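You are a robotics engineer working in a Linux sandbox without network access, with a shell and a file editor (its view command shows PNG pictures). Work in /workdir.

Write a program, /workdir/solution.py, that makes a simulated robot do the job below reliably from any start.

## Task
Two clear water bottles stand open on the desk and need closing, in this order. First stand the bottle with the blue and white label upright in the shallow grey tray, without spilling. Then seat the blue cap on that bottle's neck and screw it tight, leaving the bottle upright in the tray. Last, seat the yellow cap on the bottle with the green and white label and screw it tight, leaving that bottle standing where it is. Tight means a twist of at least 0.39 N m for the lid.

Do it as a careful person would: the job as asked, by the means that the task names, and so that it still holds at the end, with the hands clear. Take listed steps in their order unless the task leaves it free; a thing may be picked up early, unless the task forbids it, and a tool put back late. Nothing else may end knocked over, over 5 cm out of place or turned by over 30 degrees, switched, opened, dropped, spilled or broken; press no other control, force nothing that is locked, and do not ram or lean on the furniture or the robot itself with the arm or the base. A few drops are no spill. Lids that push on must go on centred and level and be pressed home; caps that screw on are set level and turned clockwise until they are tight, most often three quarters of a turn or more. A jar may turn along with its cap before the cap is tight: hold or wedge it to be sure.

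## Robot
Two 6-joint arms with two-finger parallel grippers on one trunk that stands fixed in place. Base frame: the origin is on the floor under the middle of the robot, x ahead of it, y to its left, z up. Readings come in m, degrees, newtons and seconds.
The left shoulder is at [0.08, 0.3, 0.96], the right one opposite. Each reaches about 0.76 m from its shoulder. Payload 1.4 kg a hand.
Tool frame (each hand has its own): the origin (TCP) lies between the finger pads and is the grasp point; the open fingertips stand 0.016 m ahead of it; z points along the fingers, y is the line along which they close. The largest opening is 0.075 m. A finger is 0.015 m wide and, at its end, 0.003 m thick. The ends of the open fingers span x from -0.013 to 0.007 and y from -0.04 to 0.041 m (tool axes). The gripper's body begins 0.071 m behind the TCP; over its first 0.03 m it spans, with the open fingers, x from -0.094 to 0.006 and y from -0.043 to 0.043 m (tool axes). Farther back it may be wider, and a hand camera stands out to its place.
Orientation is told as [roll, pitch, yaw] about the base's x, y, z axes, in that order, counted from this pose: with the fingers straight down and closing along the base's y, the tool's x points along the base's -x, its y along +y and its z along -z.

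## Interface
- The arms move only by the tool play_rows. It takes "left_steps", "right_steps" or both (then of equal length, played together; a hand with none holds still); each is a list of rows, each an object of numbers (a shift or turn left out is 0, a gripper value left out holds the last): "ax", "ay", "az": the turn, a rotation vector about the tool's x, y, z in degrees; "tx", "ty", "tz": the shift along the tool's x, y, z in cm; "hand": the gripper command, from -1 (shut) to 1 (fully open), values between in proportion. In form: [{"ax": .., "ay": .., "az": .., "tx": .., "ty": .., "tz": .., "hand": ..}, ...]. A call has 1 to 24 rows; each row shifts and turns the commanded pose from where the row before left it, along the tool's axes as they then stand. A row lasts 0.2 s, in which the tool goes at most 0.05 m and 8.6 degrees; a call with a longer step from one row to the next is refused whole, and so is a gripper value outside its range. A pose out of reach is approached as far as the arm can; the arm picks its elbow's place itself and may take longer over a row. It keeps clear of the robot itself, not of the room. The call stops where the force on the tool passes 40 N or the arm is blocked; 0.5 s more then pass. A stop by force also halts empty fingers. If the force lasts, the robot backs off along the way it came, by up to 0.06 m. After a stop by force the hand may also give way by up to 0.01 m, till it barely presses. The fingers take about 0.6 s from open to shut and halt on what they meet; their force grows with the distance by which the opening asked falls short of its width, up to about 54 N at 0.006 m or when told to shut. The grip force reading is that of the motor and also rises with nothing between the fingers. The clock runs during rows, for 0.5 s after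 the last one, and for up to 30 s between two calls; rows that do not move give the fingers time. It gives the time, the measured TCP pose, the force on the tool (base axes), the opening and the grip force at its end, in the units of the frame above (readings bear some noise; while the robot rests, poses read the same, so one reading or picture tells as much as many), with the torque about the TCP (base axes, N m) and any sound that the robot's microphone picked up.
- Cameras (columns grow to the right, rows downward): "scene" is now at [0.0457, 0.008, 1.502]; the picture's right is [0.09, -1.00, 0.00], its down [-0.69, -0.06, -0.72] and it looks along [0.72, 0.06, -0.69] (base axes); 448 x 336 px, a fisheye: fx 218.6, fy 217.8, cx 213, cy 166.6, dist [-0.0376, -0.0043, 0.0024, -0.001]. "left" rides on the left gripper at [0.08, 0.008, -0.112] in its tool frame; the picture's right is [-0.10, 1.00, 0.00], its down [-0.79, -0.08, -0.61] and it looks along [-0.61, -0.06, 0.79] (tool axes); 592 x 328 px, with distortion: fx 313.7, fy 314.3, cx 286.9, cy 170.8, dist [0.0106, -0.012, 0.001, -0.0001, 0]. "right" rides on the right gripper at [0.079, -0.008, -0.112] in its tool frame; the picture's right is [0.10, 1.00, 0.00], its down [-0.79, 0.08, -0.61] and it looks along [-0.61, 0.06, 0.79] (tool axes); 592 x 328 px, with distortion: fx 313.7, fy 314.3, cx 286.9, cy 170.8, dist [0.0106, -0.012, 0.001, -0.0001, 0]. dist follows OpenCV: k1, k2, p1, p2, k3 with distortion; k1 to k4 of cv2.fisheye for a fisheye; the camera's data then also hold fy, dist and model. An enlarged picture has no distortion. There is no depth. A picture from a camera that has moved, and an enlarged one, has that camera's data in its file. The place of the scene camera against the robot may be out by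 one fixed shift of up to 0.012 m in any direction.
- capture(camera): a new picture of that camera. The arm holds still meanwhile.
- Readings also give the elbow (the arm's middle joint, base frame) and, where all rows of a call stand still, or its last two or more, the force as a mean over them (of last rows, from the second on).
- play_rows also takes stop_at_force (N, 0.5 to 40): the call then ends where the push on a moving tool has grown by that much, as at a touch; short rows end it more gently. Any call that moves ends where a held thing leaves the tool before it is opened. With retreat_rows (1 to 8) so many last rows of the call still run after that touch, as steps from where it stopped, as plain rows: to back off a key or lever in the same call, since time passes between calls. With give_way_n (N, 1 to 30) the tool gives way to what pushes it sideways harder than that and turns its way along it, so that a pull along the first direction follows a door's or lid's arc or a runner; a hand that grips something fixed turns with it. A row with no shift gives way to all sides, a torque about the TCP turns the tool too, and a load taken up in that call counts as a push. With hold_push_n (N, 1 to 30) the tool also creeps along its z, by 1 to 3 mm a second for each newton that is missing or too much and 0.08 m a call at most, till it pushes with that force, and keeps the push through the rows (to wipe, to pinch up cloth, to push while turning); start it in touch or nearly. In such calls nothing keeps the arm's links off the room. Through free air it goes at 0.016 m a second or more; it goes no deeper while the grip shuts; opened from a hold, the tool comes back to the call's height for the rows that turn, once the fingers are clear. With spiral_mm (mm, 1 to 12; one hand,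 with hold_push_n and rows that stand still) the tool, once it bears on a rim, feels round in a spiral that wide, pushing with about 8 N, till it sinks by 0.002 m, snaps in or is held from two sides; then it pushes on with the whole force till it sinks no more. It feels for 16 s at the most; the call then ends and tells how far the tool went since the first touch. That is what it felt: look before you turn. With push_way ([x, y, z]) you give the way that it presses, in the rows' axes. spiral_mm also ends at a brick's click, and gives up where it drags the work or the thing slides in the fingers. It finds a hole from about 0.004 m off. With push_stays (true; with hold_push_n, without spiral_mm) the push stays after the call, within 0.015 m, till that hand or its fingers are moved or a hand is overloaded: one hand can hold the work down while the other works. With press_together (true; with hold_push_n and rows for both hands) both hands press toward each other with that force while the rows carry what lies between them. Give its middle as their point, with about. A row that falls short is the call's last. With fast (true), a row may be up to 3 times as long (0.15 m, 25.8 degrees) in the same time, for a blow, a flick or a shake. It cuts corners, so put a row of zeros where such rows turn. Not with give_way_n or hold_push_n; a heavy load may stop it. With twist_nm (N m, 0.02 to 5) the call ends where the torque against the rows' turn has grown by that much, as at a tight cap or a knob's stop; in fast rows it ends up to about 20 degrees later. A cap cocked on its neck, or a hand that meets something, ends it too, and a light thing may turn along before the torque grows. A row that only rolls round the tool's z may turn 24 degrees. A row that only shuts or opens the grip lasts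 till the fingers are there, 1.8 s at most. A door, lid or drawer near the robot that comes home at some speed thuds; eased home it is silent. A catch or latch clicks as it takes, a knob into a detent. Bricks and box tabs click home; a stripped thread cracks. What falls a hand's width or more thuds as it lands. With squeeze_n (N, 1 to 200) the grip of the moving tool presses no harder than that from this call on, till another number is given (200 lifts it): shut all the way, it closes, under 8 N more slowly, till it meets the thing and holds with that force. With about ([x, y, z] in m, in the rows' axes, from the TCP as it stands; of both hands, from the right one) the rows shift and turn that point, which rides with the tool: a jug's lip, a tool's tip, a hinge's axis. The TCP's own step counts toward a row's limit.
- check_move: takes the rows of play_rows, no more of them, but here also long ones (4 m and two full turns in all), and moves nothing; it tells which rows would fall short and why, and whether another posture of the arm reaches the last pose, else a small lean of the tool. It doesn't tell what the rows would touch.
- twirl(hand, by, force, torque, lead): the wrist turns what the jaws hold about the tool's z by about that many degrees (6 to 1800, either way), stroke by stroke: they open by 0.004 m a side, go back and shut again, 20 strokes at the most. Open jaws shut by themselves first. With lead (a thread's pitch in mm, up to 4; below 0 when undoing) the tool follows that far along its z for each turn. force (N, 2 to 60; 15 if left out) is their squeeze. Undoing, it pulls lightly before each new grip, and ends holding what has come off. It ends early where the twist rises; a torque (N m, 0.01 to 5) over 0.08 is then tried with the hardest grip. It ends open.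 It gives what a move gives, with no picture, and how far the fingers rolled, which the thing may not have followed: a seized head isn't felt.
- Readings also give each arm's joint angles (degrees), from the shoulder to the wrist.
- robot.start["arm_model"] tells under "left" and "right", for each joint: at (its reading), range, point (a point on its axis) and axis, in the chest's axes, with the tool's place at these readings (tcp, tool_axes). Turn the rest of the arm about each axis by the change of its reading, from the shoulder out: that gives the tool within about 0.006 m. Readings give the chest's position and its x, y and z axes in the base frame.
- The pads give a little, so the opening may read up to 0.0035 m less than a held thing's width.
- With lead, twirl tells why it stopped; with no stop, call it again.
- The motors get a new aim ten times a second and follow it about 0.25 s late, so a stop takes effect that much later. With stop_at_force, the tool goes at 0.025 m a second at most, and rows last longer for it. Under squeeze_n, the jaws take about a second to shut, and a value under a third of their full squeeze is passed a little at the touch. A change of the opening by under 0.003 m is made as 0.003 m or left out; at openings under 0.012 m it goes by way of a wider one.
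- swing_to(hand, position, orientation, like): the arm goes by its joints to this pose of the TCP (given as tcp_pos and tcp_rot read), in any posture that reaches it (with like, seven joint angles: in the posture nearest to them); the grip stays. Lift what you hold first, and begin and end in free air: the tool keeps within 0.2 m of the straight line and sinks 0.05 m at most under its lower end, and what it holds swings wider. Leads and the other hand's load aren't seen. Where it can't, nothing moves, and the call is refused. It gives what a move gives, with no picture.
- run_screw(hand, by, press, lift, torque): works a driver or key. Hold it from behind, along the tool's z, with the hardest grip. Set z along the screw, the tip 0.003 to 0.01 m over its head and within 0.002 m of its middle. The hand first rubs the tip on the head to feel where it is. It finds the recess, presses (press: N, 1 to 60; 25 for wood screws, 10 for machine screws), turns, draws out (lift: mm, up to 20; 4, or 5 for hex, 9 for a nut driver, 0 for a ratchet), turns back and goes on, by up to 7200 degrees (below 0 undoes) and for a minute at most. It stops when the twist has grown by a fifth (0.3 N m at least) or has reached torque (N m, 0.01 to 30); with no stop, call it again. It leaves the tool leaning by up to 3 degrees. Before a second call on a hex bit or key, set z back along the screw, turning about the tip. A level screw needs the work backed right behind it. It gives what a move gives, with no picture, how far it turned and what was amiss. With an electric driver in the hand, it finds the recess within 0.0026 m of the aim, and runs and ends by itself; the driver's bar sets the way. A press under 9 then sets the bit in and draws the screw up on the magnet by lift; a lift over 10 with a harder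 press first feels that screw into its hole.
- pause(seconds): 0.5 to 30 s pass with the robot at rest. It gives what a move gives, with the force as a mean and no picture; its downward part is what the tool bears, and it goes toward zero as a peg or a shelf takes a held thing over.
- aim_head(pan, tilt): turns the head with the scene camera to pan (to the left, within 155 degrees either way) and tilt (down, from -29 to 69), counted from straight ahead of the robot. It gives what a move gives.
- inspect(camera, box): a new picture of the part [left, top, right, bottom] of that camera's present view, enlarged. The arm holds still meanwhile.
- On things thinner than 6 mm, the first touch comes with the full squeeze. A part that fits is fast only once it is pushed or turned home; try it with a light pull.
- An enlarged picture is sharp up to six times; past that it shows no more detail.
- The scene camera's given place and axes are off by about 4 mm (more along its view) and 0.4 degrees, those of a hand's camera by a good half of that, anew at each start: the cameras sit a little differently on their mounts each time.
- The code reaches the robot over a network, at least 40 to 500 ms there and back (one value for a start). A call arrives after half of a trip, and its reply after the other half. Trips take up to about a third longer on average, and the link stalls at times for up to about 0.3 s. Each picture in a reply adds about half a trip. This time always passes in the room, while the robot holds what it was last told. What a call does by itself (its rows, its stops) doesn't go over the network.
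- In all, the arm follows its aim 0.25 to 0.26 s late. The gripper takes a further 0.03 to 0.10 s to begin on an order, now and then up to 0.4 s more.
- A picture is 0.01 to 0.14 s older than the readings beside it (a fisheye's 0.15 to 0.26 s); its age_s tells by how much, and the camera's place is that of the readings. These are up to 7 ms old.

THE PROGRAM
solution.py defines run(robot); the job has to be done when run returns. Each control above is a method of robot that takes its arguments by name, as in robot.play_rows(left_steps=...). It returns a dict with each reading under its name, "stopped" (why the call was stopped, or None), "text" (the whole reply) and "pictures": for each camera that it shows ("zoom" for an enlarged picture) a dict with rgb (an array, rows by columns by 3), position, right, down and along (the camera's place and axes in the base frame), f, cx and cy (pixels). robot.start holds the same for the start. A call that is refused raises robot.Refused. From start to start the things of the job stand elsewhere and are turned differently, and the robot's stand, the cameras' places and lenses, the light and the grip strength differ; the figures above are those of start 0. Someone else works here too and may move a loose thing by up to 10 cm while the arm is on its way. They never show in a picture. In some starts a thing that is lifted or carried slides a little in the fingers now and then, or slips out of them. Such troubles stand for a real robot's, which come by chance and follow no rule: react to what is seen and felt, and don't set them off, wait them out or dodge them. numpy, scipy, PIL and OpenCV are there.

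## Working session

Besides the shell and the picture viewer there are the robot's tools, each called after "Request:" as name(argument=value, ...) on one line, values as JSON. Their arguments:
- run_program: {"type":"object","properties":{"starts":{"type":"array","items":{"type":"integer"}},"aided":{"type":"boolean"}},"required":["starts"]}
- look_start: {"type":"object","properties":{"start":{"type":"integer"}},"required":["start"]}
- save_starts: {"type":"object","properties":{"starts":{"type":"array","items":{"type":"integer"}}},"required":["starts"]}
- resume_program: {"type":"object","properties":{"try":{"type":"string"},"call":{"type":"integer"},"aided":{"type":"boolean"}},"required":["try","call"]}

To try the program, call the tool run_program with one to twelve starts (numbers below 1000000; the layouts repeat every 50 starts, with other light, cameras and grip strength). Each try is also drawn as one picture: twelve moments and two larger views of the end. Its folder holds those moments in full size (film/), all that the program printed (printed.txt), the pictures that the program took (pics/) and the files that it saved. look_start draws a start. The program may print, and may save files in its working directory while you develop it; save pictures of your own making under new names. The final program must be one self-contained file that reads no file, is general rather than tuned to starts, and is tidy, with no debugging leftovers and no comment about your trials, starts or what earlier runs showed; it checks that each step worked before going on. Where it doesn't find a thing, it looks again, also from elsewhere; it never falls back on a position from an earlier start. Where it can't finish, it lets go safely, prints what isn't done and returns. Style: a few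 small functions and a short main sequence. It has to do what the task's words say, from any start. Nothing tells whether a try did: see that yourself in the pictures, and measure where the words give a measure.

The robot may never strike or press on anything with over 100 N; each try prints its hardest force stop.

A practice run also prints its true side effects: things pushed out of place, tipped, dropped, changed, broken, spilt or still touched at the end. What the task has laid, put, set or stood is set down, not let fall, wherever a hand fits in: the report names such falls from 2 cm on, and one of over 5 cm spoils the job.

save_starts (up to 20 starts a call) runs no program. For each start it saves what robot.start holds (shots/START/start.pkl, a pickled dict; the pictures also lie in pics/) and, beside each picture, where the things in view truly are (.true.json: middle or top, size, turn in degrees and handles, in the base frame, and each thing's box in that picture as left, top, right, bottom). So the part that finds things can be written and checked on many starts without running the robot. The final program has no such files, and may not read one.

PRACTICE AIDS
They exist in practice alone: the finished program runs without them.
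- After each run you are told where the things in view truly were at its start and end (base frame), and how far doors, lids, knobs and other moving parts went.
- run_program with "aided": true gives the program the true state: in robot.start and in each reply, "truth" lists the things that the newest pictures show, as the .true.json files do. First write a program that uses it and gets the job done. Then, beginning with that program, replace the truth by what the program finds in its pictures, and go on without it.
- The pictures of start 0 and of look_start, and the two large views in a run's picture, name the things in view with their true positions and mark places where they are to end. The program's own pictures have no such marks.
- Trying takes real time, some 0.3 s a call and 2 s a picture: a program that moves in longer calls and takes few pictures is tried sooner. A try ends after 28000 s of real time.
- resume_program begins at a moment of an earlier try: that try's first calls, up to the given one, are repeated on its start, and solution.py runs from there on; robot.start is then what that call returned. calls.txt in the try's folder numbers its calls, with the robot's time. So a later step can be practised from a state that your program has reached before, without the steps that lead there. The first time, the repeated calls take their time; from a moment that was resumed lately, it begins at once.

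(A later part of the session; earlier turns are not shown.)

```bash
cd /workdir; cat src/a_geom.py src/b_arm.py src/c_see.py
```

```text
"""Stands the blue bottle in the tray, then screws the caps onto the blue and the green bottle.

One hand steadies a bottle while the other, leaning outwards for reach, turns the cap about the
neck in short strokes. The scene camera finds the things; the hand cameras guide the last stretch.
"""
from contextlib import suppress
from functools import partial

import cv2
import numpy as np
from scipy.ndimage import map_coordinates
from scipy.spatial.transform import Rotation

UP = np.array([0.0, 0.0, 1.0])
FINGERS_DOWN = np.diag([-1.0, 1.0, -1.0])

# Sizes of the things (m); heights on a bottle count from its foot.
DESK = 0.76
BOTTLE_R, BOTTLE_H = 0.032, 0.213
LABEL_Z, LABEL_H, STRIPE = 0.0895, 0.0475, 0.0018
RING_Z, RING_H, RING_R, RING_TOP_R = 0.2015, 0.0037, 0.015, 0.0137
CAP_R, CAP_EDGE, CAP_H = 0.0152, 0.0008, 0.0124
TRAY_L, TRAY_W, TRAY_H, TRAY_FLOOR = 0.15, 0.08, 0.012, 0.003
CAP_OF = {'blue': 'blue', 'green': 'yellow'}  # by the colour of the label


class Trouble(Exception):
    """A step did not work out."""


# ---------------------------------------------------------------- geometry

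def turn(vector):
    return Rotation.from_rotvec(vector).as_matrix()


def turn_of(matrix):
    return Rotation.from_matrix(matrix).as_rotvec()


def unit(v):
    return v / np.linalg.norm(v, axis=-1, keepdims=True)


def tool_axes(heading, lean):
    """Axes of a hand whose fingers lean from straight down towards a heading (degrees)."""
    return Rotation.from_euler('ZY', [heading, -lean], degrees=True).as_matrix() @ FINGERS_DOWN


def level(heading):
    return np.array([np.cos(np.radians(heading)), np.sin(np.radians(heading)), 0.0])


def between(a, b, step=0.02, angle=5.0):
    """Poses along the straight way from pose a to pose b, without a."""
    spin = turn_of(b[1] @ a[1].T)
    n = int(max(np.linalg.norm(b[0] - a[0]) / step, np.degrees(np.linalg.norm(spin)) / angle)) + 1
    return [(a[0] + (b[0] - a[0]) * k / n, turn(spin * k / n) @ a[1]) for k in range(1, n + 1)]


def swung(pose, centre, degrees):
    """The pose turned about the upright line through centre."""
    spin = turn(np.radians(degrees) * UP)
    return centre + spin @ (pose[0] - centre), spin @ pose[1]


def shifted(pose, shift):
    return pose[0] + shift, pose[1]


# ---------------------------------------------------------------- arm model

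BASE = {'left': np.array([0.06, 0.3, 0.96]), 'right': np.array([0.06, -0.3, 0.96])}
OTHER = {'left': 'right', 'right': 'left'}
SHOULDER, UPPER, FORE, FORE_BEND, WRIST, HAND, CRANK = 0.02, 0.264, 0.2523, 13.76, 0.0737, 0.167, 0.043
LOWEST = np.array([-100.0, -80.0, FORE_BEND, -88.0, -88.0, -118.0])
HIGHEST = np.array([100.0, 118.0, 165.0, 88.0, 88.0, 118.0])
# Balls (x, y, z, radius in the tool frame) that cover the hand with its camera, and one shut finger.
HAND_BALLS = np.array([(-0.043, 0, z, 0.036) for z in (-0.167, -0.135, -0.105)]
                      + [(x, y, -0.084, 0.021) for x in (-0.076, -0.044, -0.012) for y in (-0.025, 0.025)]
                      + [(-0.088, 0, -0.115, 0.024), (0.012, 0, -0.12, 0.012), (0.045, 0, -0.12, 0.012),
                         (0.087, 0, -0.12, 0.02)])
FINGER_BALLS = np.array([(x, 0.025, -0.068, 0.017) for x in (-0.068, -0.04, -0.01)]
                        + [(-0.045, 0.012, -0.044, 0.016), (-0.014, 0.014, -0.042, 0.016),
                           (-0.015, 0.006, -0.018, 0.013), (-0.002, 0.002, 0.006, 0.008)])
BEAM_X, BEAM_Z, BEAM_R = 0.06, 0.82, 0.098  # a cylinder along y that covers the robot's own body
WIDE, NARROW = 0.075, 0.046  # openings for a bottle and for a cap
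TIGHTEST = -0.005  # the least merit that will do, since the balls are a little larger than what they cover
BERTH = 0.1  # nearer to an obstacle than this, a way is worth a detour
LIFTS = np.array([(0, -shoulder, elbow, 0, 0, 0) for shoulder, elbow in
                  ((0, 0), (15, 0), (30, 0), (45, 0), (20, 20), (40, 20), (0, -20), (20, -20))])


def joints_for(side, poses):
    """Joint angles (heading, shoulder, elbow, wrist pitch, wrist yaw, roll) per pose; a straight elbow out of reach."""
    p, axes = np.array([a for a, _ in poses]), np.array([a for _, a in poses])
    wrist = p - HAND * axes[:, :, 2] - CRANK * axes[:, :, 0] - BASE[side]
    heading = np.arctan2(wrist[:, 1], wrist[:, 0])
    local = turn(-heading[:, None] * UP) @ axes
    pitch = np.arctan2(local[:, 0, 2], local[:, 2, 2]) % (2 * np.pi)
    yaw = np.arcsin(np.clip(local[:, 1, 2], -1, 1))
    rest = Rotation.from_euler('YX', np.c_[pitch, -yaw]).inv().as_matrix() @ local
    out = np.hypot(wrist[:, 0], wrist[:, 1]) - SHOULDER - WRIST * np.sin(pitch)
    high = wrist[:, 2] - WRIST * np.cos(pitch)
    cosine = (out ** 2 + high ** 2 - UPPER ** 2 - FORE ** 2) / (2 * UPPER * FORE)
    bend = np.arccos(np.clip(cosine, -1, 1))
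    shoulder = np.arctan2(out, high) - np.arctan2(FORE * np.sin(bend), UPPER + FORE * np.cos(bend))
    elbow = bend + np.radians(FORE_BEND)
    roll = np.arctan2(rest[:, 1, 0], rest[:, 0, 0])
    return np.degrees(np.c_[heading, shoulder, elbow, pitch - shoulder - elbow, yaw, roll])


def skeleton(side, joints):
    """Per row of joint angles: the points from shoulder to hand root, the wrist motor, and the tool's pose."""
    heading, shoulder, elbow, pitch, yaw, roll = np.radians(np.atleast_2d(joints)).T
    out = np.c_[np.cos(heading), np.sin(heading), 0 * heading]

    def link(angle):
        return np.sin(angle)[:, None] * out + np.cos(angle)[:, None] * UP

    total = shoulder + elbow + pitch
    links = [BASE[side] + SHOULDER * out, UPPER * link(shoulder),
             FORE * link(shoulder + elbow - np.radians(FORE_BEND)), WRIST * link(total)]
    points = np.cumsum(links, axis=0)
    axes = Rotation.from_euler('ZYX', np.c_[heading, total, -yaw]).as_matrix() @ turn(roll[:, None] * UP)
    motor = points[3] + 0.06 * link(total - np.pi / 2)
    return points, motor, points[3] + HAND * axes[:, :, 2] + CRANK * axes[:, :, 0], axes


def poses_of(side, joints):
    return list(zip(*skeleton(side, joints)[2:]))


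def arm_balls(side, joints, opening):
    """Balls (x, y, z, radius) that cover the arm, per row of joint angles."""
    points, motor, p, axes = skeleton(side, joints)
    links = [points[i] + t * (points[i + 1] - points[i]) for i in (0, 1) for t in (0.2, 0.4, 0.6, 0.8, 1)]
    finger = FINGER_BALLS + [0, opening / 2, 0, 0]
    shape = np.vstack([HAND_BALLS, finger, finger * [1, -1, 1, 1]])
    hand = p[:, None] + shape[:, :3] @ axes.transpose(0, 2, 1)
    centres = np.concatenate([np.stack(links + [motor], axis=1), hand], axis=1)
    radii = np.r_[np.full(len(links) + 1, 0.045), shape[:, 3]]
    return np.dstack([centres, np.broadcast_to(radii, centres.shape[:2])])


def bottle_balls(foot):
    shape = [(z, 0.034) for z in np.arange(0.02, 0.15, 0.025)] + [(0.175, 0.024), (0.2, 0.02)]
    return np.array([[*(foot + z * UP), r] for z, r in shape])


def gap(balls, obstacles):
    """Least distance between each row's balls and the obstacle balls."""
    d = np.linalg.norm(balls[:, :, None, :3] - obstacles[:, :3], axis=-1)
    return (d - balls[:, :, None, 3] - obstacles[:, 3]).min(axis=(1, 2))


def slack(joints):
    """Degrees left to the nearest joint limit, per row; those of the stretched elbow count for less."""
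    return np.minimum((joints - LOWEST) / [1, 1, 3.5, 1, 1, 1], HIGHEST - joints).min(axis=1)


def room(side, joints, opening, obstacles):
    """Clearance of the arm per row of joint angles; it shrinks fast near the desk and the robot's body."""
    balls = arm_balls(side, joints, opening)
    x, _, z, radius = balls.T
    desk = (z - radius)[radius[:, 0] > 0.015].min(axis=0) - DESK - 0.012
    body = (np.hypot(x - BEAM_X, z - BEAM_Z) - radius)[5:].min(axis=0) - BEAM_R
    return np.min([gap(balls, obstacles), 10 * desk, 3 * body], axis=0)


def bearing(side, point):
    return np.degrees(np.arctan2(*(point - BASE[side])[1::-1]))


def merit(side, poses, opening, obstacles):
    """How good a run of poses is: its clearance up to a comfortable one, less for nearness to joint limits."""
    joints = joints_for(side, poses)
    spare = slack(joints).min()
    return min(room(side, joints, opening, obstacles).min(), 0.04) - 0.002 * max(0.0, 12 - spare) - (spare < 1)


def joint_line(corners):
    rows = [np.linspace(a, b, int(np.max(np.abs(b - a) * [1.5, 1.5, 1.2, 1, 1, 1]) / 4.5) + 2)[1:]
            for a, b in zip(corners, corners[1:])]
    return np.vstack(rows)


def route(side, start, goal, opening, obstacles):
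    """Joint angles from start to goal, with the arm lifted at either end as far as a wide berth is worth it."""
    def cost(way):
        return np.sum(1 + (BERTH / (np.maximum(room(side, way, opening, obstacles), 0) + 0.01)) ** 3)

    way = min((joint_line(np.clip([start, start + first, goal + last, goal], LOWEST, HIGHEST))
               for first in LIFTS for last in LIFTS), key=cost)
    rooms = room(side, np.vstack([start, way]), opening, obstacles)
    log('  route', side, len(way), mm([rooms[0], rooms.min(), rooms[-1]]))
    if rooms.min() < min(0.02, rooms[0] - 0.005, rooms[-1] - 0.005):
        raise Trouble(f'the {side} arm has no clear way')
    return way


# ---------------------------------------------------------------- seeing

COARSE, FINE = (0.003, 0.0015, 0.0008), (0.002, 0.001, 0.0004)
FINGER_INNER = [(0.004, 0.0373, 0.0135), (-0.005, 0.0374, 0.0135), (-0.023, 0.0367, -0.0145)]
FINGER_OUTER = [(0.008, 0.0403, 0.0085), (0.008, 0.0438, -0.0125), (0.008, 0.055, -0.0405)]


def camera_pose(picture):
    axes = np.array([picture[k] for k in ('right', 'down', 'along')], float).T
    return np.array(picture['position'], float), Rotation.from_matrix(axes).as_matrix()


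class View:
    """An undistorted picture with its camera, as maps of how blue, yellow, green, white or dark grey it is."""

    def __init__(self, picture):
        self.position, self.axes = camera_pose(picture)
        self.f, self.centre = picture['f'], np.array([picture['cx'], picture['cy']])
        r, g, b = cv2.split(cv2.GaussianBlur(picture['rgb'].astype(np.float32), (0, 0), 0.7))
        total = r + g + b + 80
        self.maps = {'blue': 5 * np.maximum(b - r, 0) / total,
                     'yellow': 5.5 * np.maximum(np.minimum(r, g) - b, 0) / total,
                     'green': 10 * np.maximum(g - np.maximum(r, b), 0) / total,
                     'white': 1.5 * np.log(np.minimum(np.minimum(r, g), b) + 30),
                     'grey': 8 * (b - r) / total - np.log(r + 30)}

    def pixels(self, points):
        p = (points - self.position) @ self.axes
        return self.centre + self.f * p[..., :2] / np.maximum(p[..., 2:], 1e-3)

    def sample(self, tone, points):
        return map_coordinates(self.maps[tone], np.moveaxis(self.pixels(points), -1, 0)[::-1], order=1, cval=np.nan)

    def facing(self, places, ups):
        """For each place, axes (rows) that point towards the camera, sideways and up."""
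        side = unit(np.cross(ups, self.position - places))
        return np.stack([np.cross(side, ups), side, np.broadcast_to(ups, side.shape)], axis=1)

    def match(self, shape, places, axes):
        """Per place and edge of the shape: how well the picture shows that edge there (-1 to 1)."""
        edges = [self.sample(tone, places[:, None] + a @ axes) - self.sample(tone, places[:, None] + b @ axes)
                 for tone, a, b in shape]
        return np.column_stack([np.tanh(np.nan_to_num(edge)).mean(axis=1) for edge in edges])

    def box(self, place, depth, across):
        """Half edges of a box that is so deep along the line of sight to a place, and so wide across it."""
        along = unit(place - self.position)
        side = unit(np.cross(along, UP))
        return np.array([depth * along, across * side, across * np.cross(along, side)])


# A shape is a list of edges (tone, points just inside, points just outside), `reach` off the true edge.
# Round shapes are told in the axes that face the camera.

def arc(radius, height, first=-65, last=65, count=12):
    a = np.radians(np.linspace(first, last, count))
    return np.c_[radius * np.cos(a), radius * np.sin(a), np.full(count, height)]


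def flanks(radius, low, high):
    return np.vstack([arc(radius, z, -84, 84, 2) for z in np.linspace(low, high, 4)])


def cap_shape(tone, reach):
    top, side, r = CAP_H / 2, CAP_H / 2 - 0.003, CAP_R - CAP_EDGE
    return [(tone, arc(r - reach, reach - top), arc(r + reach, -reach - top)),
            (tone, arc(r - reach, top - reach, 120, 240), arc(r + reach, top + reach, 120, 240)),
            (tone, flanks(CAP_R - reach, -side, side), flanks(CAP_R + reach, -side, side))]


def ring_shape(tone, reach):
    inward, top = min(reach, RING_H / 2), RING_H / 2
    return [(tone, arc(RING_R - inward / 2, inward - top), arc(RING_R + reach / 2, -reach - top)),
            (tone, arc(RING_TOP_R + inward / 2, top - inward), arc(RING_TOP_R - reach / 2, top + reach)),
            (tone, flanks(RING_R - inward, -top / 2, top / 2), flanks(RING_R + reach, -top / 2, top / 2))]


def label_shape(tone, reach, side=0):
    """The whole label, or only its left (-1) or right (1) half."""
    low, high = -LABEL_H / 2, LABEL_H / 2
    edges = [(tone, arc(BOTTLE_R, low + reach), arc(BOTTLE_R, low - reach)),
             ('white', arc(BOTTLE_R, high - reach), arc(BOTTLE_R, high + min(reach, STRIPE / 2))),
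             ('white', flanks(BOTTLE_R - reach, -0.008, 0.012), flanks(BOTTLE_R + reach, -0.008, 0.012))]
    return [(colour, a[side * a[:, 1] >= 0], b[side * b[:, 1] >= 0]) for colour, a, b in edges]


def bottle_shape(label, reach, side=0):
    """The label, which is its middle, and the ring below the neck."""
    rise = (RING_Z - LABEL_Z) * UP
    ring = ring_shape(CAP_OF[label], reach)
    return label_shape(label, reach, side) + [(tone, a + rise, b + rise) for tone, a, b in (ring[0], ring[2])]


def tray_shape(towards, reach):
    """The tray's outline in its own axes: the foot of the walls that face towards the camera, the top of the others."""
    edges = []
    for out, along in (([1, 0, 0], [0, 1, 0]), ([0, 1, 0], [1, 0, 0])):
        half = np.array([TRAY_L, TRAY_W, 0]) / 2
        for way in np.array([out, np.negative(out)]):
            line = way * half + np.linspace(-0.8, 0.8, 12)[:, None] * half * along
            line[:, 2] = 0 if towards @ way > 0 else TRAY_H
            edges.append(('grey', line - reach * way, line + reach * way))
    return edges


def finger_shape(reach):
    """The outline of the open fingers as the hand's camera sees it, in the tool frame."""
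    edges = []
    for corners, out in ((FINGER_INNER, -1), (FINGER_OUTER, 1)):
        line = np.vstack([np.linspace(a, b, 6) for a, b in zip(corners, corners[1:])])
        off = np.array([0, out * reach, 0])
        edges += [('white', (line + off) * [1, side, 1], (line - off) * [1, side, 1]) for side in (-1, 1)]
    return edges


# Per kind of round thing: its shape, the radius that a picture of it takes in, and how finely it is fitted.
KINDS = {'cap': (cap_shape, 0.022, FINE), 'ring': (ring_shape, 0.022, FINE),
         'bottle': (bottle_shape, 0.1, COARSE)}


def support(edges):
    """One score per row of edge qualities, which prefers all edges fairly seen to a few well seen."""
    return np.sqrt(np.maximum(edges + 0.03, 0)).mean(axis=1)


def evolve(score, size, reaches, count=240):
    """The point of the cube ±1 that scores best, by differential evolution with ever finer edges."""
    rng = np.random.default_rng(0)
    crowd = rng.uniform(-1, 1, (12000, size))
    crowd = crowd[np.argsort(-score(crowd, reaches[0]))[:count]]
    for reach, rounds in zip(reaches, (4, 15, 70)):
        scores = score(crowd, reach)
        for _ in range(rounds):
            lead = crowd[rng.choice(np.argsort(-scores)[:count // 3], count)]
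            a, b = crowd[rng.integers(count, size=(2, count))]
            young = np.clip(crowd + rng.uniform(0.3, 0.9, (count, 1)) * (lead - crowd + a - b), -1, 1)
            trial = score(young, reach)
            crowd[trial > scores] = young[trial > scores]
            scores = np.maximum(trial, scores)
    return crowd[np.argmax(scores)]


def fit(view, shape, place, box, tilt, reaches):
    """Middle, axis and edge qualities of a round shape within a box round a place, tilted by up to `tilt`."""
    def poses(x):
        places = place + x[:, :3] @ box
        return places, view.facing(places, unit(UP + np.radians(tilt) * x[:, 3:] @ np.eye(3)[:2]))

    best = poses(evolve(lambda x, reach: support(view.match(shape(reach), *poses(x))), 5, reaches)[None])
    return best[0][0], best[1][0, 2], view.match(shape(reaches[-1]), *best)[0]


def fit_tray(view, place, axes):
    """Middle, axes (rows) and edge qualities of the tray, from a guess at the first two."""
    def poses(x):
        return place + x * [0.02, 0.02, 0], axes @ turn(0.3 * x[:, 2:] * UP)

    shape = partial(tray_shape, axes @ (view.position - place))
    best = poses(evolve(lambda x, reach: view.match(shape(reach), *poses(x)).mean(axis=1), 3, COARSE)[None])
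    return best[0][0], best[1][0], view.match(shape(COARSE[0]), *best)[0]


def mount_error(view, pose):
    """How far a hand's camera truly sits from its given place (tool frame), by where it shows the open fingers."""
    def quality(x, reach):
        return view.match(finger_shape(reach), pose[0] - x @ box, pose[1].T).mean(axis=1)

    box = view.box(pose[0], 0.014, 0.008)
    best = evolve(quality, 3, FINE)
    log('mount', mm(best @ box @ pose[1]), quality(best[None], FINE[-1]).round(2))
    return best @ box @ pose[1] * (quality(best[None], FINE[-1]) > 0.2)
```

```bash
cd /workdir; cat src/d_move.py src/e_rig.py src/f_find.py
```

```text
# ---------------------------------------------------------------- moving

PARK = np.array([12.0, -25.0, 110.0, 55.0, 0.0, 0.0])
STIFFNESS = np.array([80, 80, 100, 10, 10, 10]) / np.degrees(1) ** 2  # N m per square degree
FRICTION = np.array([0.15, 0.6, 0.4, 0.4, 0.3, 0.25])  # degrees by which each joint trails


def row(start, end):
    step = np.r_[100 * (end[0] - start[0]) @ start[1], np.degrees(turn_of(start[1].T @ end[1]))]
    return dict(zip(('tx', 'ty', 'tz', 'ax', 'ay', 'az'), step.tolist()))


class Arm:
    """One arm. Its command runs ahead of its aim by what friction and load take from the soft joints,
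    and its camera tells how far the hand truly is from where it is read."""

    def __init__(self, rig, side):
        self.rig, self.side = rig, side
        self.settle()
        self.sense, self.trim = np.zeros(6), np.zeros(6)  # per joint: the way it last moved, its learnt lag
        self.offset, self.skew = np.zeros(3), np.eye(3)
        self.cap_from = None  # the colour of the cap that it holds, the place it took it from and its lean there

    def settle(self):
        """Takes the measured pose for the commanded one, as the robot does at a stop."""
        self.command, self.target = self.reading, self.joints
        self.weight = 0.0  # borne by the hand (N); below zero it presses down

    def read(self, name):
        return self.rig.reply[f'{self.side}_{name}']

    @property
    def reading(self):
        axes = Rotation.from_euler('xyz', self.read('tcp_rot'), degrees=True).as_matrix() @ FINGERS_DOWN
        return np.array(self.read('tcp_pos')), axes

    @property
    def joints(self):
        return joints_for(self.side, [self.reading])[0]

    @property
    def pose(self):
        return self.corrected(self.reading)

    @property
    def aim(self):
        return self.corrected(poses_of(self.side, self.target)[0])

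    def corrected(self, pose):
        return pose[0] + self.offset, pose[1] @ self.skew

    def point(self, held):
        return self.pose[0] + self.pose[1] @ held

    def in_hand(self, point):
        return (point - self.pose[0]) @ self.pose[1]

    def joints_at(self, poses):
        return joints_for(self.side, [(p - self.offset, axes @ self.skew.T) for p, axes in poses])

    def send(self, rows, **options):
        self.rig.reply = self.rig.robot.play_rows(**{f'{self.side}_steps': rows}, **options)
        return self.rig.reply['stopped']

    def lead(self, joints, weight):
        """Makes these joint angles the target, and gives those that have to be commanded for it."""
        self.sense = np.clip(self.sense + (joints - self.target) / 0.2, -1, 1)
        self.target, self.weight = joints, weight
        heights = skeleton(self.side, joints + np.vstack([np.zeros(6), np.eye(6)]))[2][:, 2]
        sag = weight * (heights[1:] - heights[0]) / STIFFNESS
        return joints + self.trim + sag + self.sense * FRICTION * (1 + abs(weight) / 12)

    def play(self, joints, weight=None, **options):
        """Moves through rows of joint angles while the load changes to `weight`; says if the twist ended it."""
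        weights = np.linspace(self.weight, self.weight if weight is None else weight, len(joints) + 1)[1:]
        way = poses_of(self.side, [self.lead(*pair) for pair in zip(joints, weights)])
        way = [pose for a, b in zip([self.command] + way, way) for pose in between(a, b, 0.04, 8)]
        for first in range(0, len(way), 24):
            part = way[first:first + 24]
            stopped = self.send([row(a, b) for a, b in zip([self.command] + part, part)], **options)
            if stopped:
                for arm in self.rig.arms.values():
                    arm.settle()
                if 'torque grew' in stopped:
                    return True
                raise Trouble(f'the {self.side} arm was {stopped.split(";")[0]}')
            if 'out of reach' in self.rig.reply['text']:
                self.settle()
                raise Trouble(f'the {self.side} arm fell short')
            self.command = part[-1]
        return False

    def go(self, pose, step=0.015):
        self.play(self.joints_at(between(self.aim, pose, step)))

    def shift(self, shift, step=0.015):
        self.go(shifted(self.aim, shift), step)

    def bear(self, weight):
        self.play([self.target] * 6, weight)

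    def reach(self, pose, tolerance=0.001):
        """Goes to a pose nearby and trims the joints until the hand is on it."""
        self.go(pose)
        for _ in range(4):
            miss = self.target - self.joints
            log('    reach', mm(self.aim[0] - self.pose[0]), miss.round(1), 'trim', self.trim.round(1))
            if np.linalg.norm(self.aim[0] - self.pose[0]) < tolerance and np.abs(miss).max() < 700 * tolerance:
                return
            self.sense = np.clip(self.sense + miss / 0.5, -1, 1)
            self.trim = np.clip(self.trim + 0.6 * miss, -2, 2)
            self.play([self.target])

    def land(self):
        """Lowers the hand until something holds it up."""
        for _ in range(10):
            self.shift(-0.004 * UP, 0.002)
            if self.pose[0][2] - self.aim[0][2] > 0.005:
                return
        raise Trouble(f'the {self.side} hand meets nothing')

    def travel(self, goal):
        """Goes to the goal joint angles by a way that keeps clear of the bottles and the other arm."""
        self.trim = np.zeros(6)
        obstacles = self.rig.obstacles(self.side) - [*self.offset, 0]
        self.play(route(self.side, self.target, goal, self.read('gripper_width'), obstacles))

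    def park(self, joints=PARK):
        """Goes to joint angles that are told for the left arm, and drops what the camera had corrected."""
        goal = joints * ([1, 1, 1, 1, 1, 1] if self.side == 'left' else [-1, 1, 1, 1, -1, -1])
        if np.abs(goal - self.target).max() > 0.01:
            self.travel(goal)
            p, axes = self.command  # rows are relative, so each stop leaves an error; an absolute move ends it
            angles = Rotation.from_matrix(axes @ FINGERS_DOWN).as_euler('xyz', degrees=True)
            with suppress(self.rig.robot.Refused):
                self.rig.reply = self.rig.robot.swing_to(hand=self.side, position=p.tolist(),
                                                         orientation=angles.tolist(), like=self.read('joint angles'))
            log('  park miss', (self.target - self.joints).round(1))
        self.offset, self.skew = np.zeros(3), np.eye(3)

    def grip(self, opening, **options):
        """Sets the fingers to an opening (m) and gives the width they reach."""
        self.send([{'hand': float(np.clip(2 * opening / WIDE - 1, -1, 1))}], **options)
        return self.read('gripper_width')

    def see(self, kind, tone, place, depth, across, tilt=4):
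        """The middle and axis of a thing that should be near a place, as the hand's camera shows them."""
        shape, radius, reaches = KINDS[kind]
        view = self.rig.look(self.side, place, radius + across)
        middle, up, quality = fit(view, partial(shape, tone), place, view.box(place, depth, across), tilt, reaches)
        log(f'  see {kind} [{LAST["spy"].n}]', mm(middle - place), np.degrees(up[:2]).round(1), quality.round(2), 'tool', mm((middle - self.pose[0]) @ self.pose[1]), 'off', mm(self.offset), np.degrees(turn_of(self.skew)).round(1))
        if quality.mean() < 0.2:
            raise Trouble(f'the {tone} {kind} is not where it was')
        return middle, up

    def align(self, kind, tone, place, doubt, tilt, trust):
        """Corrects the hand's pose until a thing shows at its place and, as far as its axis is trusted, upright."""
        middle, up = self.see(kind, tone, place, min(doubt, 0.02), doubt, tilt)
        (p, axes), righting = self.pose, turn(trust * np.cross(up, UP))
        self.skew = self.skew @ axes.T @ righting @ axes
        self.offset = self.offset + place - p - righting @ (middle - p)
        return np.linalg.norm(middle - place)

    def home_in(self, kind, tone, place, far, near, trust):
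        """Goes to a thing by a far and a near pose, and corrects the hand's pose from both."""
        self.travel(self.joints_at([far])[0])
        self.align(kind, tone, place, 0.042, 9, trust)
        for _ in range(4):
            self.reach(near, 0.0015)
            if self.align(kind, tone, place, 0.012, 4, 0.7 * trust) < 0.007:
                return
        raise Trouble(f'the {self.side} hand cannot make out the {tone} {kind}')


# ---------------------------------------------------------------- the robot and what it knows of the desk

class Rig:
    """The robot with its arms and cameras, where bottles and loose caps were last seen, and which caps are on."""

    def __init__(self, robot):
        self.robot, self.reply = robot, robot.start
        self.arms = {side: Arm(self, side) for side in BASE}
        self.lenses = dict(robot.start['pictures'])
        self.mounts = {}  # per hand: its camera's place and axes in the tool frame
        for side, arm in self.arms.items():
            view, (p, axes) = View(self.lenses[side]), arm.reading
            self.mounts[side] = (view.position - p) @ axes + mount_error(view, arm.reading), axes.T @ view.axes
        self.feet, self.ups, self.caps, self.capped = {}, {}, {}, set()

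    def unfold(self):
        """Lifts both arms straight up, parks them and turns the head to the desk."""
        for arm in self.arms.values():
            arm.play(joint_line([arm.target, arm.target + [0, -35, 0, 0, 0, 0]]))
            arm.park()
        self.reply = self.robot.aim_head(pan=0, tilt=52)
        self.reply = self.robot.pause(seconds=1.5)
        self.lenses['scene'] = self.robot.capture(camera='scene')['pictures']['scene']
        return True

    def bottles(self, but=None):
        return [bottle_balls(foot) for label, foot in self.feet.items() if label != but]

    def obstacles(self, side, but=None):
        other = self.arms[OTHER[side]]
        return np.vstack(self.bottles(but) + [arm_balls(other.side, other.joints, other.read('gripper_width'))[0]])

    def zoom(self, camera, pixel, half):
        size = np.array(self.lenses[camera]['rgb'].shape[1::-1])
        half = np.clip(half, 28, size.min() / 2)
        middle = np.clip(pixel + [self.lenses[camera]['cx'], self.lenses[camera]['cy']], half, size - half)
        box = np.r_[middle - half, middle + half].astype(int).tolist()
        return View(self.robot.inspect(camera=camera, box=box)['pictures']['zoom'])

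    def look(self, camera, place, radius):
        """An enlarged picture of all that lies within a radius of a place."""
        f = self.lenses[camera]['f']
        if camera == 'scene':
            position, axes = camera_pose(self.lenses[camera])
            ray = (place - position) @ axes
            distance = np.linalg.norm(ray)
            return self.zoom(camera, f * np.arccos(ray[2] / distance) * unit(ray[:2]), f * radius / distance)
        arm, (mount, axes) = self.arms[camera], self.mounts[camera]
        ray = (arm.in_hand(place) - mount) @ axes
        view = self.zoom(camera, f * ray[:2] / max(ray[2], 0.01), f * radius / np.linalg.norm(ray))
        view.position, view.axes = arm.point(mount), arm.pose[1] @ arm.reading[1].T @ view.axes
        return view


# ---------------------------------------------------------------- finding things

TILES = np.array([(0.5, y, DESK + 0.04) for y in (-0.3, 0.0, 0.3)])
LOOKOUTS = np.array([(5.0, -5.0, 95.0, 80.0, -25.0, 0.0), (-25.0, 5.0, 85.0, 80.0, 15.0, 0.0)])


def likely_places(views, shape, height, axes=None, count=3):
    """The few places, at a height over the desk, where a shape with these axes, or a round one, fits best."""
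    grid = np.stack(np.meshgrid(np.arange(0.26, 0.78, 0.003), np.arange(-0.5, 0.5, 0.003), DESK + height), -1)
    grid = grid.reshape(-1, 3)
    scores = np.zeros(len(grid))
    for view in views:
        shown = np.all(np.abs(view.pixels(grid) / view.maps['blue'].shape[::-1] - 0.5) < 0.5, axis=1)
        edges = view.match(shape, grid[shown], view.facing(grid[shown], UP) if axes is None else axes)
        scores[shown] = np.maximum(scores[shown], edges.mean(axis=1) + edges.min(axis=1))
    places = []
    for _ in range(count):
        places.append(grid[np.argmax(scores)])
        scores[np.linalg.norm(grid - places[-1], axis=1) < 0.03] = 0
    return places


def find_bottle(label, rig, camera, views):
    """The foot and the axis of a bottle, or None."""
    for place in likely_places(views, bottle_shape(label, 0.003), LABEL_Z):
        view = rig.look(camera, place + 0.03 * UP, 0.12)
        middle, up, quality = fit(view, partial(bottle_shape, label), place, np.diag([0.02, 0.02, 0]), 6, COARSE)
        log('  find', label, mm(middle), np.degrees(up[:2]).round(1), quality.round(2))
        if np.all(quality > [0.08, 0.15, -1, 0.35, -1]):
            return middle - LABEL_Z * UP, up
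    return None


def find_cap(tone, rig, camera, views):
    """The middle of a cap that lies on the desk, or None."""
    for place in likely_places(views, cap_shape(tone, 0.003), CAP_H / 2):
        view = rig.look(camera, place, 0.05)
        middle, _, quality = fit(view, partial(cap_shape, tone), place, np.diag([0.012, 0.012, 0]), 0, COARSE)
        log('  find cap', tone, mm(middle), quality.round(2))
        if quality.min() > 0.15 and quality.mean() > 0.38:
            return middle
    return None


def find_tray(rig, camera, views):
    """The middle of the tray and its axes (rows, the lengthwise one first), or None."""
    for heading in sorted(range(-75, 91, 15), key=abs):
        guess = turn(np.radians(heading) * UP)
        for place in likely_places(views, tray_shape(guess @ [-1, 1, 0], 0.004), 0, guess, 1):
            middle, axes, quality = fit_tray(rig.look(camera, place, 0.11), place, guess)
            log('  find tray', heading, mm(middle), axes[0].round(3), quality.round(2))
            if np.all(np.sort(quality)[1:] > [0.3, 0.6, 0.6]):
                return middle, axes
    return None


def overview(rig, camera='scene'):
    return [rig.look(camera, place, 0.24) for place in TILES]


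def look_from(arm, lookout, finder):
    """Looks for a thing with a hand's camera, which takes its bearings from the nearest bottle."""
    arm.park(lookout)
    for label in sorted(arm.rig.feet, key=lambda name: np.linalg.norm(arm.rig.feet[name] - arm.pose[0]))[:1]:
        with suppress(Trouble):
            arm.align('bottle', label, arm.rig.feet[label] + LABEL_Z * UP, 0.045, 8, 1)
    found = finder(arm.rig, arm.side, overview(arm.rig, arm.side))
    arm.park()
    return found


def search(rig, views, name, finder):
    """What the finder finds in the head's pictures or, failing that, from the hands' lookouts."""
    found = finder(rig, 'scene', views)
    for lookout in LOOKOUTS:
        for arm in rig.arms.values():
            if found is None:
                found = look_from(arm, lookout, finder)
    if found is None:
        raise Trouble(f'the {name} is not to be seen')
    return found


def survey(rig):
    """Pictures of the desk; notes where the bottles stand and where loose caps show."""
    views = overview(rig)
    rig.feet.clear()
    for label in CAP_OF:
        rig.feet[label], rig.ups[label] = search(rig, views, f'{label} bottle', partial(find_bottle, label))
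        cap = None if label in rig.capped else find_cap(CAP_OF[label], rig, 'scene', views)
        if cap is not None:
            rig.caps[CAP_OF[label]] = cap
    return views
```

```bash
cd /workdir; cat src/g_bottle.py src/h_cap.py
```

```text
# ---------------------------------------------------------------- handling a bottle

HOLDS = [(75, 0.1), (80, 0.11), (85, 0.12), (90, 0.13)]  # lean of the hand and height of its grip
STANDOFF, CARRY_HEIGHT, BOTTLE_WEIGHT = 0.1, 0.024, 4.7
ASKANCE = 45  # degrees between hand and arm, which shorten the bottle's lever on the soft wrist
UPRIGHT = np.cos(np.radians(2.5))
STRETCH = 4  # poses, a centimetre apart, between two looks at a carried bottle


def hold_pose(foot, heading, hold, back=0.0):
    return foot + hold[1] * UP - back * level(heading), tool_axes(heading, hold[0])


def coming(foot, heading, hold):
    """The far, the near and the last pose on the way to a hold; only from low holds is the whole label in view."""
    return [hold_pose(foot, heading, HOLDS[0], STANDOFF), hold_pose(foot, heading, min(hold, HOLDS[1]), 0.055),
            hold_pose(foot, heading, hold)]


def hold_options(side, foot, hold, obstacles):
    """Merit and heading of the ways in which a hand can come to a bottle; the less awkward the better."""
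    ahead = bearing(side, foot)
    return [(merit(side, coming(foot, ahead + off, hold), WIDE, obstacles)
             - 1e-4 * (abs(off) + 2 * (hold[0] - HOLDS[0][0])), ahead + off) for off in range(-70, 71, 5)]


def grip_bottle(arm, label, heading, hold):
    """Brings the open hand round a bottle, guided by its camera, and closes it."""
    foot = arm.rig.feet[label]
    far, near, last = coming(foot, heading, hold)
    arm.grip(WIDE)
    arm.home_in('bottle', label, foot + LABEL_Z * UP, far, near, 0.8)
    arm.reach(last, 0.0015)
    width = arm.grip(0, squeeze_n=45); log('  width', width, 'miss', mm(arm.aim[0] - arm.pose[0]))
    if not 0.052 < width < 0.068:
        raise Trouble(f'the {arm.side} hand missed the {label} bottle')


def at_bottle(arm):
    """Whether the hand is down in the posture for holding a bottle."""
    return arm.aim[1][2, 2] > -0.4 and arm.aim[0][2] < DESK + BOTTLE_H


def release_bottle(arm):
    """Opens the hand and draws it back from the bottle."""
    arm.bear(0)
    arm.grip(WIDE)
    p, axes = arm.aim
    heading = np.degrees(np.arctan2(axes[1, 2], axes[0, 2]))
    arm.go((p - STANDOFF * level(heading), tool_axes(heading, HOLDS[0][0])))


def carrying(start, goal, headings, hold, bulge):
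    """Poses that carry a bottle from one foot place to another, on a way that bulges sideways."""
    side, stretches = np.cross(UP, unit(goal - start)), int(np.linalg.norm(goal - start) / (0.01 * STRETCH)) + 1
    return [hold_pose(start + t * (goal - start) + bulge * np.sin(np.pi * t) * side + CARRY_HEIGHT * UP,
                      headings[0] + t * (headings[1] - headings[0]), hold)
            for t in np.linspace(0, 1, stretches * STRETCH + 1)]


def plan_carry(rig, goal):
    """The arm, its heading at the blue bottle, its hold, and its way to the goal, where the head must see it."""
    foot, plans = rig.feet['blue'], []
    sight = np.degrees(np.arctan2(goal[1], goal[0]))
    for side in BASE:
        obstacles = rig.obstacles(side, but='blue')
        for hold in HOLDS[:2]:
            take, first = max((score - 4e-4 * max(0, ASKANCE - abs(heading - bearing(side, foot))), heading)
                              for score, heading in hold_options(side, foot, hold, obstacles))
            put, last = max((score - 3e-4 * max(0, 75 - abs(heading - sight)), heading)
                            for score, heading in hold_options(side, goal, hold, obstacles))
            for bulge in (0, -0.06, 0.06, -0.12, 0.12):
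                way = carrying(foot, goal, (first, last), hold, bulge)
                passing = min(np.linalg.norm((p - rig.feet['green'])[:2]) for p, _ in way) - 2 * BOTTLE_R
                scores = [take, put, min(passing, merit(side, way, WIDE, obstacles)) - 0.05 * abs(bulge)]
                plans.append((min(scores) + 0.1 * sum(scores), side, first, hold, way))
    score, side, heading, hold, way = max(plans, key=lambda plan: plan[0])
    log('carry plan', round(score, 4), side, heading - bearing(side, foot), hold, mm(way[len(way)//2][0] - (way[0][0] + way[-1][0]) / 2))
    if score < TIGHTEST:
        raise Trouble('there is no room to carry the blue bottle')
    return rig.arms[side], heading, hold, way


def slide(arm, hold):
    """How far the carried bottle has slid down in the fingers, by its label; 0.03 where that or its weight is gone."""
    drops = np.linspace(-0.01, 0.03, 81)
    places = arm.pose[0] + (LABEL_Z - hold[1] - drops)[:, None] * UP
    view = arm.rig.look(arm.side, places[-1], 0.05)
    edge = view.match(label_shape('blue', 0.001)[:1], places, view.facing(places, UP))[:, 0]
    log('  slide', mm(drops[np.argmax(edge)]), edge.max().round(2), 'miss', mm(arm.aim[0] - arm.pose[0]), arm.read('gripper_width'))
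    borne = arm.pose[0][2] - arm.aim[0][2] < 0.011
    return drops[np.argmax(edge)] if borne and edge.max() > 0.15 else drops[-1]


def set_down(arm, height):
    """Lowers the bottle until the hand is at this height over the desk, hands its weight over and lets go."""
    arm.shift((DESK + height - 0.002 - arm.aim[0][2]) * UP, 0.003)
    arm.bear(-0.5)
    arm.grip(WIDE)
    arm.bear(0)


def off_tray(tray, place):
    """How far a place lies outside the tray's edge."""
    middle, axes = tray
    return max(np.abs(axes[:2] @ (place - middle)) - [TRAY_L / 2, TRAY_W / 2])


def carry(arm, hold, way, tray):
    """Carries the bottle in short stretches and gives how far it has slid; if far, it is set down off the tray."""
    off = np.array([off_tray(tray, p) for p, _ in way])
    clear = np.flatnonzero(off >= min(off.max(), BOTTLE_R + 0.015))
    for at in range(0, len(way), STRETCH):
        drop = slide(arm, hold)
        if drop > 0.012:
            nearest = clear[np.argmin(abs(clear - (at - STRETCH / 2)))]
            arm.go(shifted(way[nearest], (at not in clear) * drop * UP), 0.008)
            set_down(arm, hold[1] + drop)
            raise Trouble('the blue bottle slid in the fingers')
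        arm.play(arm.joints_at([shifted(pose, drop * UP) for pose in way[at:at + STRETCH + 1]]))
    return drop


def centre_over_tray(arm, height, tray):
    """Moves the bottle, held at this height, until the head sees it upright over the tray; says if it does."""
    for _ in range(4):
        label = arm.pose[0] + (LABEL_Z - height) * UP
        view = arm.rig.look('scene', label - 0.02 * UP, 0.15)
        seen, _, edges = fit_tray(view, *tray)
        half = partial(bottle_shape, 'blue', side=view.facing(label[None], UP)[0, 1] @ arm.pose[1][:, 2])
        middle, up, quality = fit(view, half, label, view.box(label, 0.002, 0.025), 7, COARSE)
        log('  over: tray', mm(seen - tray[0]), edges.round(2), 'bottle', mm(middle - label), np.degrees(up[:2]).round(1), quality.round(2)); peek2(arm.rig)
        if np.sort(edges)[2] < 0.5 or np.any(quality < [0.04, 0.08, -1, 0.4, -1]):
            return False
        miss = (seen - middle + LABEL_Z * up) * [1, 1, 0]
        if np.all(np.abs(tray[1][:2] @ miss) < [0.015, 0.003]) and up[2] > 0.998:
            return True
        righting = turn(0.6 * np.cross(up, UP))
        arm.reach((arm.pose[0] + miss + height * (righting @ up - up), righting @ arm.pose[1]), 0.002)
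    return False


def stand_in_tray(rig):
    """Stands the blue bottle upright in the tray, unless the head sees that it does so already."""
    views = survey(rig)
    tray = search(rig, views, 'tray', find_tray)
    log('  placed', mm(rig.feet['blue'] - tray[0])); peek2(rig)
    if off_tray(tray, rig.feet['blue']) < 0.006 - BOTTLE_R and rig.ups['blue'][2] > UPRIGHT:
        return True
    arm, heading, hold, way = plan_carry(rig, tray[0])
    grip_bottle(arm, 'blue', heading, hold)
    arm.bear(BOTTLE_WEIGHT)
    arm.go(way[0], 0.003); peek2(rig, True)
    drop = carry(arm, hold, way, tray)
    if not centre_over_tray(arm, hold[1] + drop, tray):
        set_down(arm, hold[1] + carry(arm, hold, way[::-1], tray))
        raise Trouble('the blue bottle and the tray are not where they should be')
    set_down(arm, hold[1] + drop + TRAY_FLOOR); peek2(rig, True)
    rig.feet['blue'] = tray[0]
    return False


# ---------------------------------------------------------------- handling a cap

LEAN = 35  # of the hand that screws
ABOVE = 0.06


def cap_pose(centre, heading, lean, back=0.0):
    """The pose with the fingertips on the desk round a cap, drawn back along the fingers."""
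    axes = tool_axes(heading, lean)
    return centre + 0.011 * (UP - np.sin(np.radians(lean)) * level(heading)) - back * axes[:, 2], axes


def plan_pick(arm, centre, leans):
    """Merit, heading and lean of the roomiest way to take a cap."""
    obstacles, ahead = arm.rig.obstacles(arm.side), bearing(arm.side, centre)
    return max((merit(arm.side, [cap_pose(centre, ahead + off, lean, back) for back in (0, ABOVE / 2, ABOVE)],
                      NARROW, obstacles) - 1e-4 * abs(off), ahead + off, lean)
               for lean in leans for off in range(-120, 121, 5))


def holds_cap(arm):
    return abs(arm.read('gripper_width') - 2 * CAP_R) < 0.003


def check_cap_held(arm, tone):
    if not holds_cap(arm):
        raise Trouble(f'the {tone} cap is not in the {arm.side} hand')


def come_to_cap(arm, tone, centre, heading, lean):
    """Brings the open fingers round a cap, guided by the hand's camera."""
    far, near = (cap_pose(centre, heading, lean, back) for back in (ABOVE, 0.025))
    arm.grip(NARROW)
    arm.home_in('cap', tone, centre, far, near, 0.8)
    arm.reach(cap_pose(centre + 0.005 * UP, heading, lean))


def take_cap(arm, tone, centre, plan):
    """Picks a cap off the desk; gives its middle in the tool frame."""
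    score, heading, lean = plan
    log('pick plan', arm.side, round(score, 4), round(heading - bearing(arm.side, centre)), lean)
    if score < TIGHTEST:
        raise Trouble(f'there is no room to take the {tone} cap')
    come_to_cap(arm, tone, centre, heading, lean)
    grasp = cap_pose(centre, heading, lean)
    arm.land()
    log('  touch', mm(arm.pose[0] - grasp[0]), mm(arm.aim[0] - arm.pose[0]))
    seen, _ = arm.see('cap', tone, centre, 0, 0.01)
    if np.linalg.norm((seen - centre + grasp[0] - arm.pose[0])[:2]) > 0.007:
        raise Trouble(f'the {arm.side} hand missed the {tone} cap')
    held = arm.in_hand(seen)
    arm.grip(0, squeeze_n=200)
    check_cap_held(arm, tone)
    arm.cap_from = tone, centre, lean
    arm.go(cap_pose(centre, heading, lean, ABOVE), 0.008)
    check_cap_held(arm, tone)
    return held


def put_cap(arm, tone, centre, lean):
    """Lays the cap that was taken with this lean down on the desk."""
    _, heading, _ = plan_pick(arm, centre, [lean])
    above = cap_pose(centre, heading, lean, ABOVE)
    arm.travel(arm.joints_at([above])[0])
    arm.reach(cap_pose(centre, heading, lean, 0.02), 0.002)
    arm.land()
    log('  put', mm(arm.pose[0] - cap_pose(centre, heading, lean)[0]))
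    arm.grip(NARROW + 0.01)
    arm.cap_from, arm.rig.caps[tone] = None, centre
    arm.go(above)


def free_spots(rig):
    """Places for a cap on the strip of desk between the two bottles."""
    first, second = rig.feet.values()
    spots = [first + t * (second - first) + [ahead, 0, CAP_H / 2] for t in np.linspace(0.2, 0.8, 7) for ahead in (0, 0.05)]
    return [spot for spot in spots if min(np.linalg.norm(spot - first), np.linalg.norm(spot - second)) > 0.09]


def fetch_cap(driver, tone, views):
    """Takes a cap with the lean for screwing; where there is no room for that, it is first moved into the open."""
    rig = driver.rig
    centre = rig.caps.pop(tone) if tone in rig.caps else search(rig, views, f'{tone} cap', partial(find_cap, tone))
    direct = plan_pick(driver, centre, [LEAN])[0]
    if direct < 0.012:
        plan, side = max((plan_pick(arm, centre, range(-30, 41, 10)), arm.side) for arm in rig.arms.values())
        if plan[0] > direct + 0.005:
            arm, lean = rig.arms[side], plan[2]
            spot = max(free_spots(rig), default=centre,
                       key=lambda spot: plan_pick(arm, spot, [lean])[0] + plan_pick(driver, spot, [LEAN])[0])
            take_cap(arm, tone, centre, plan)
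            put_cap(arm, tone, spot, lean)
            arm.park()
            centre = rig.caps.pop(tone)
    return take_cap(driver, tone, centre, plan_pick(driver, centre, [LEAN]))
```

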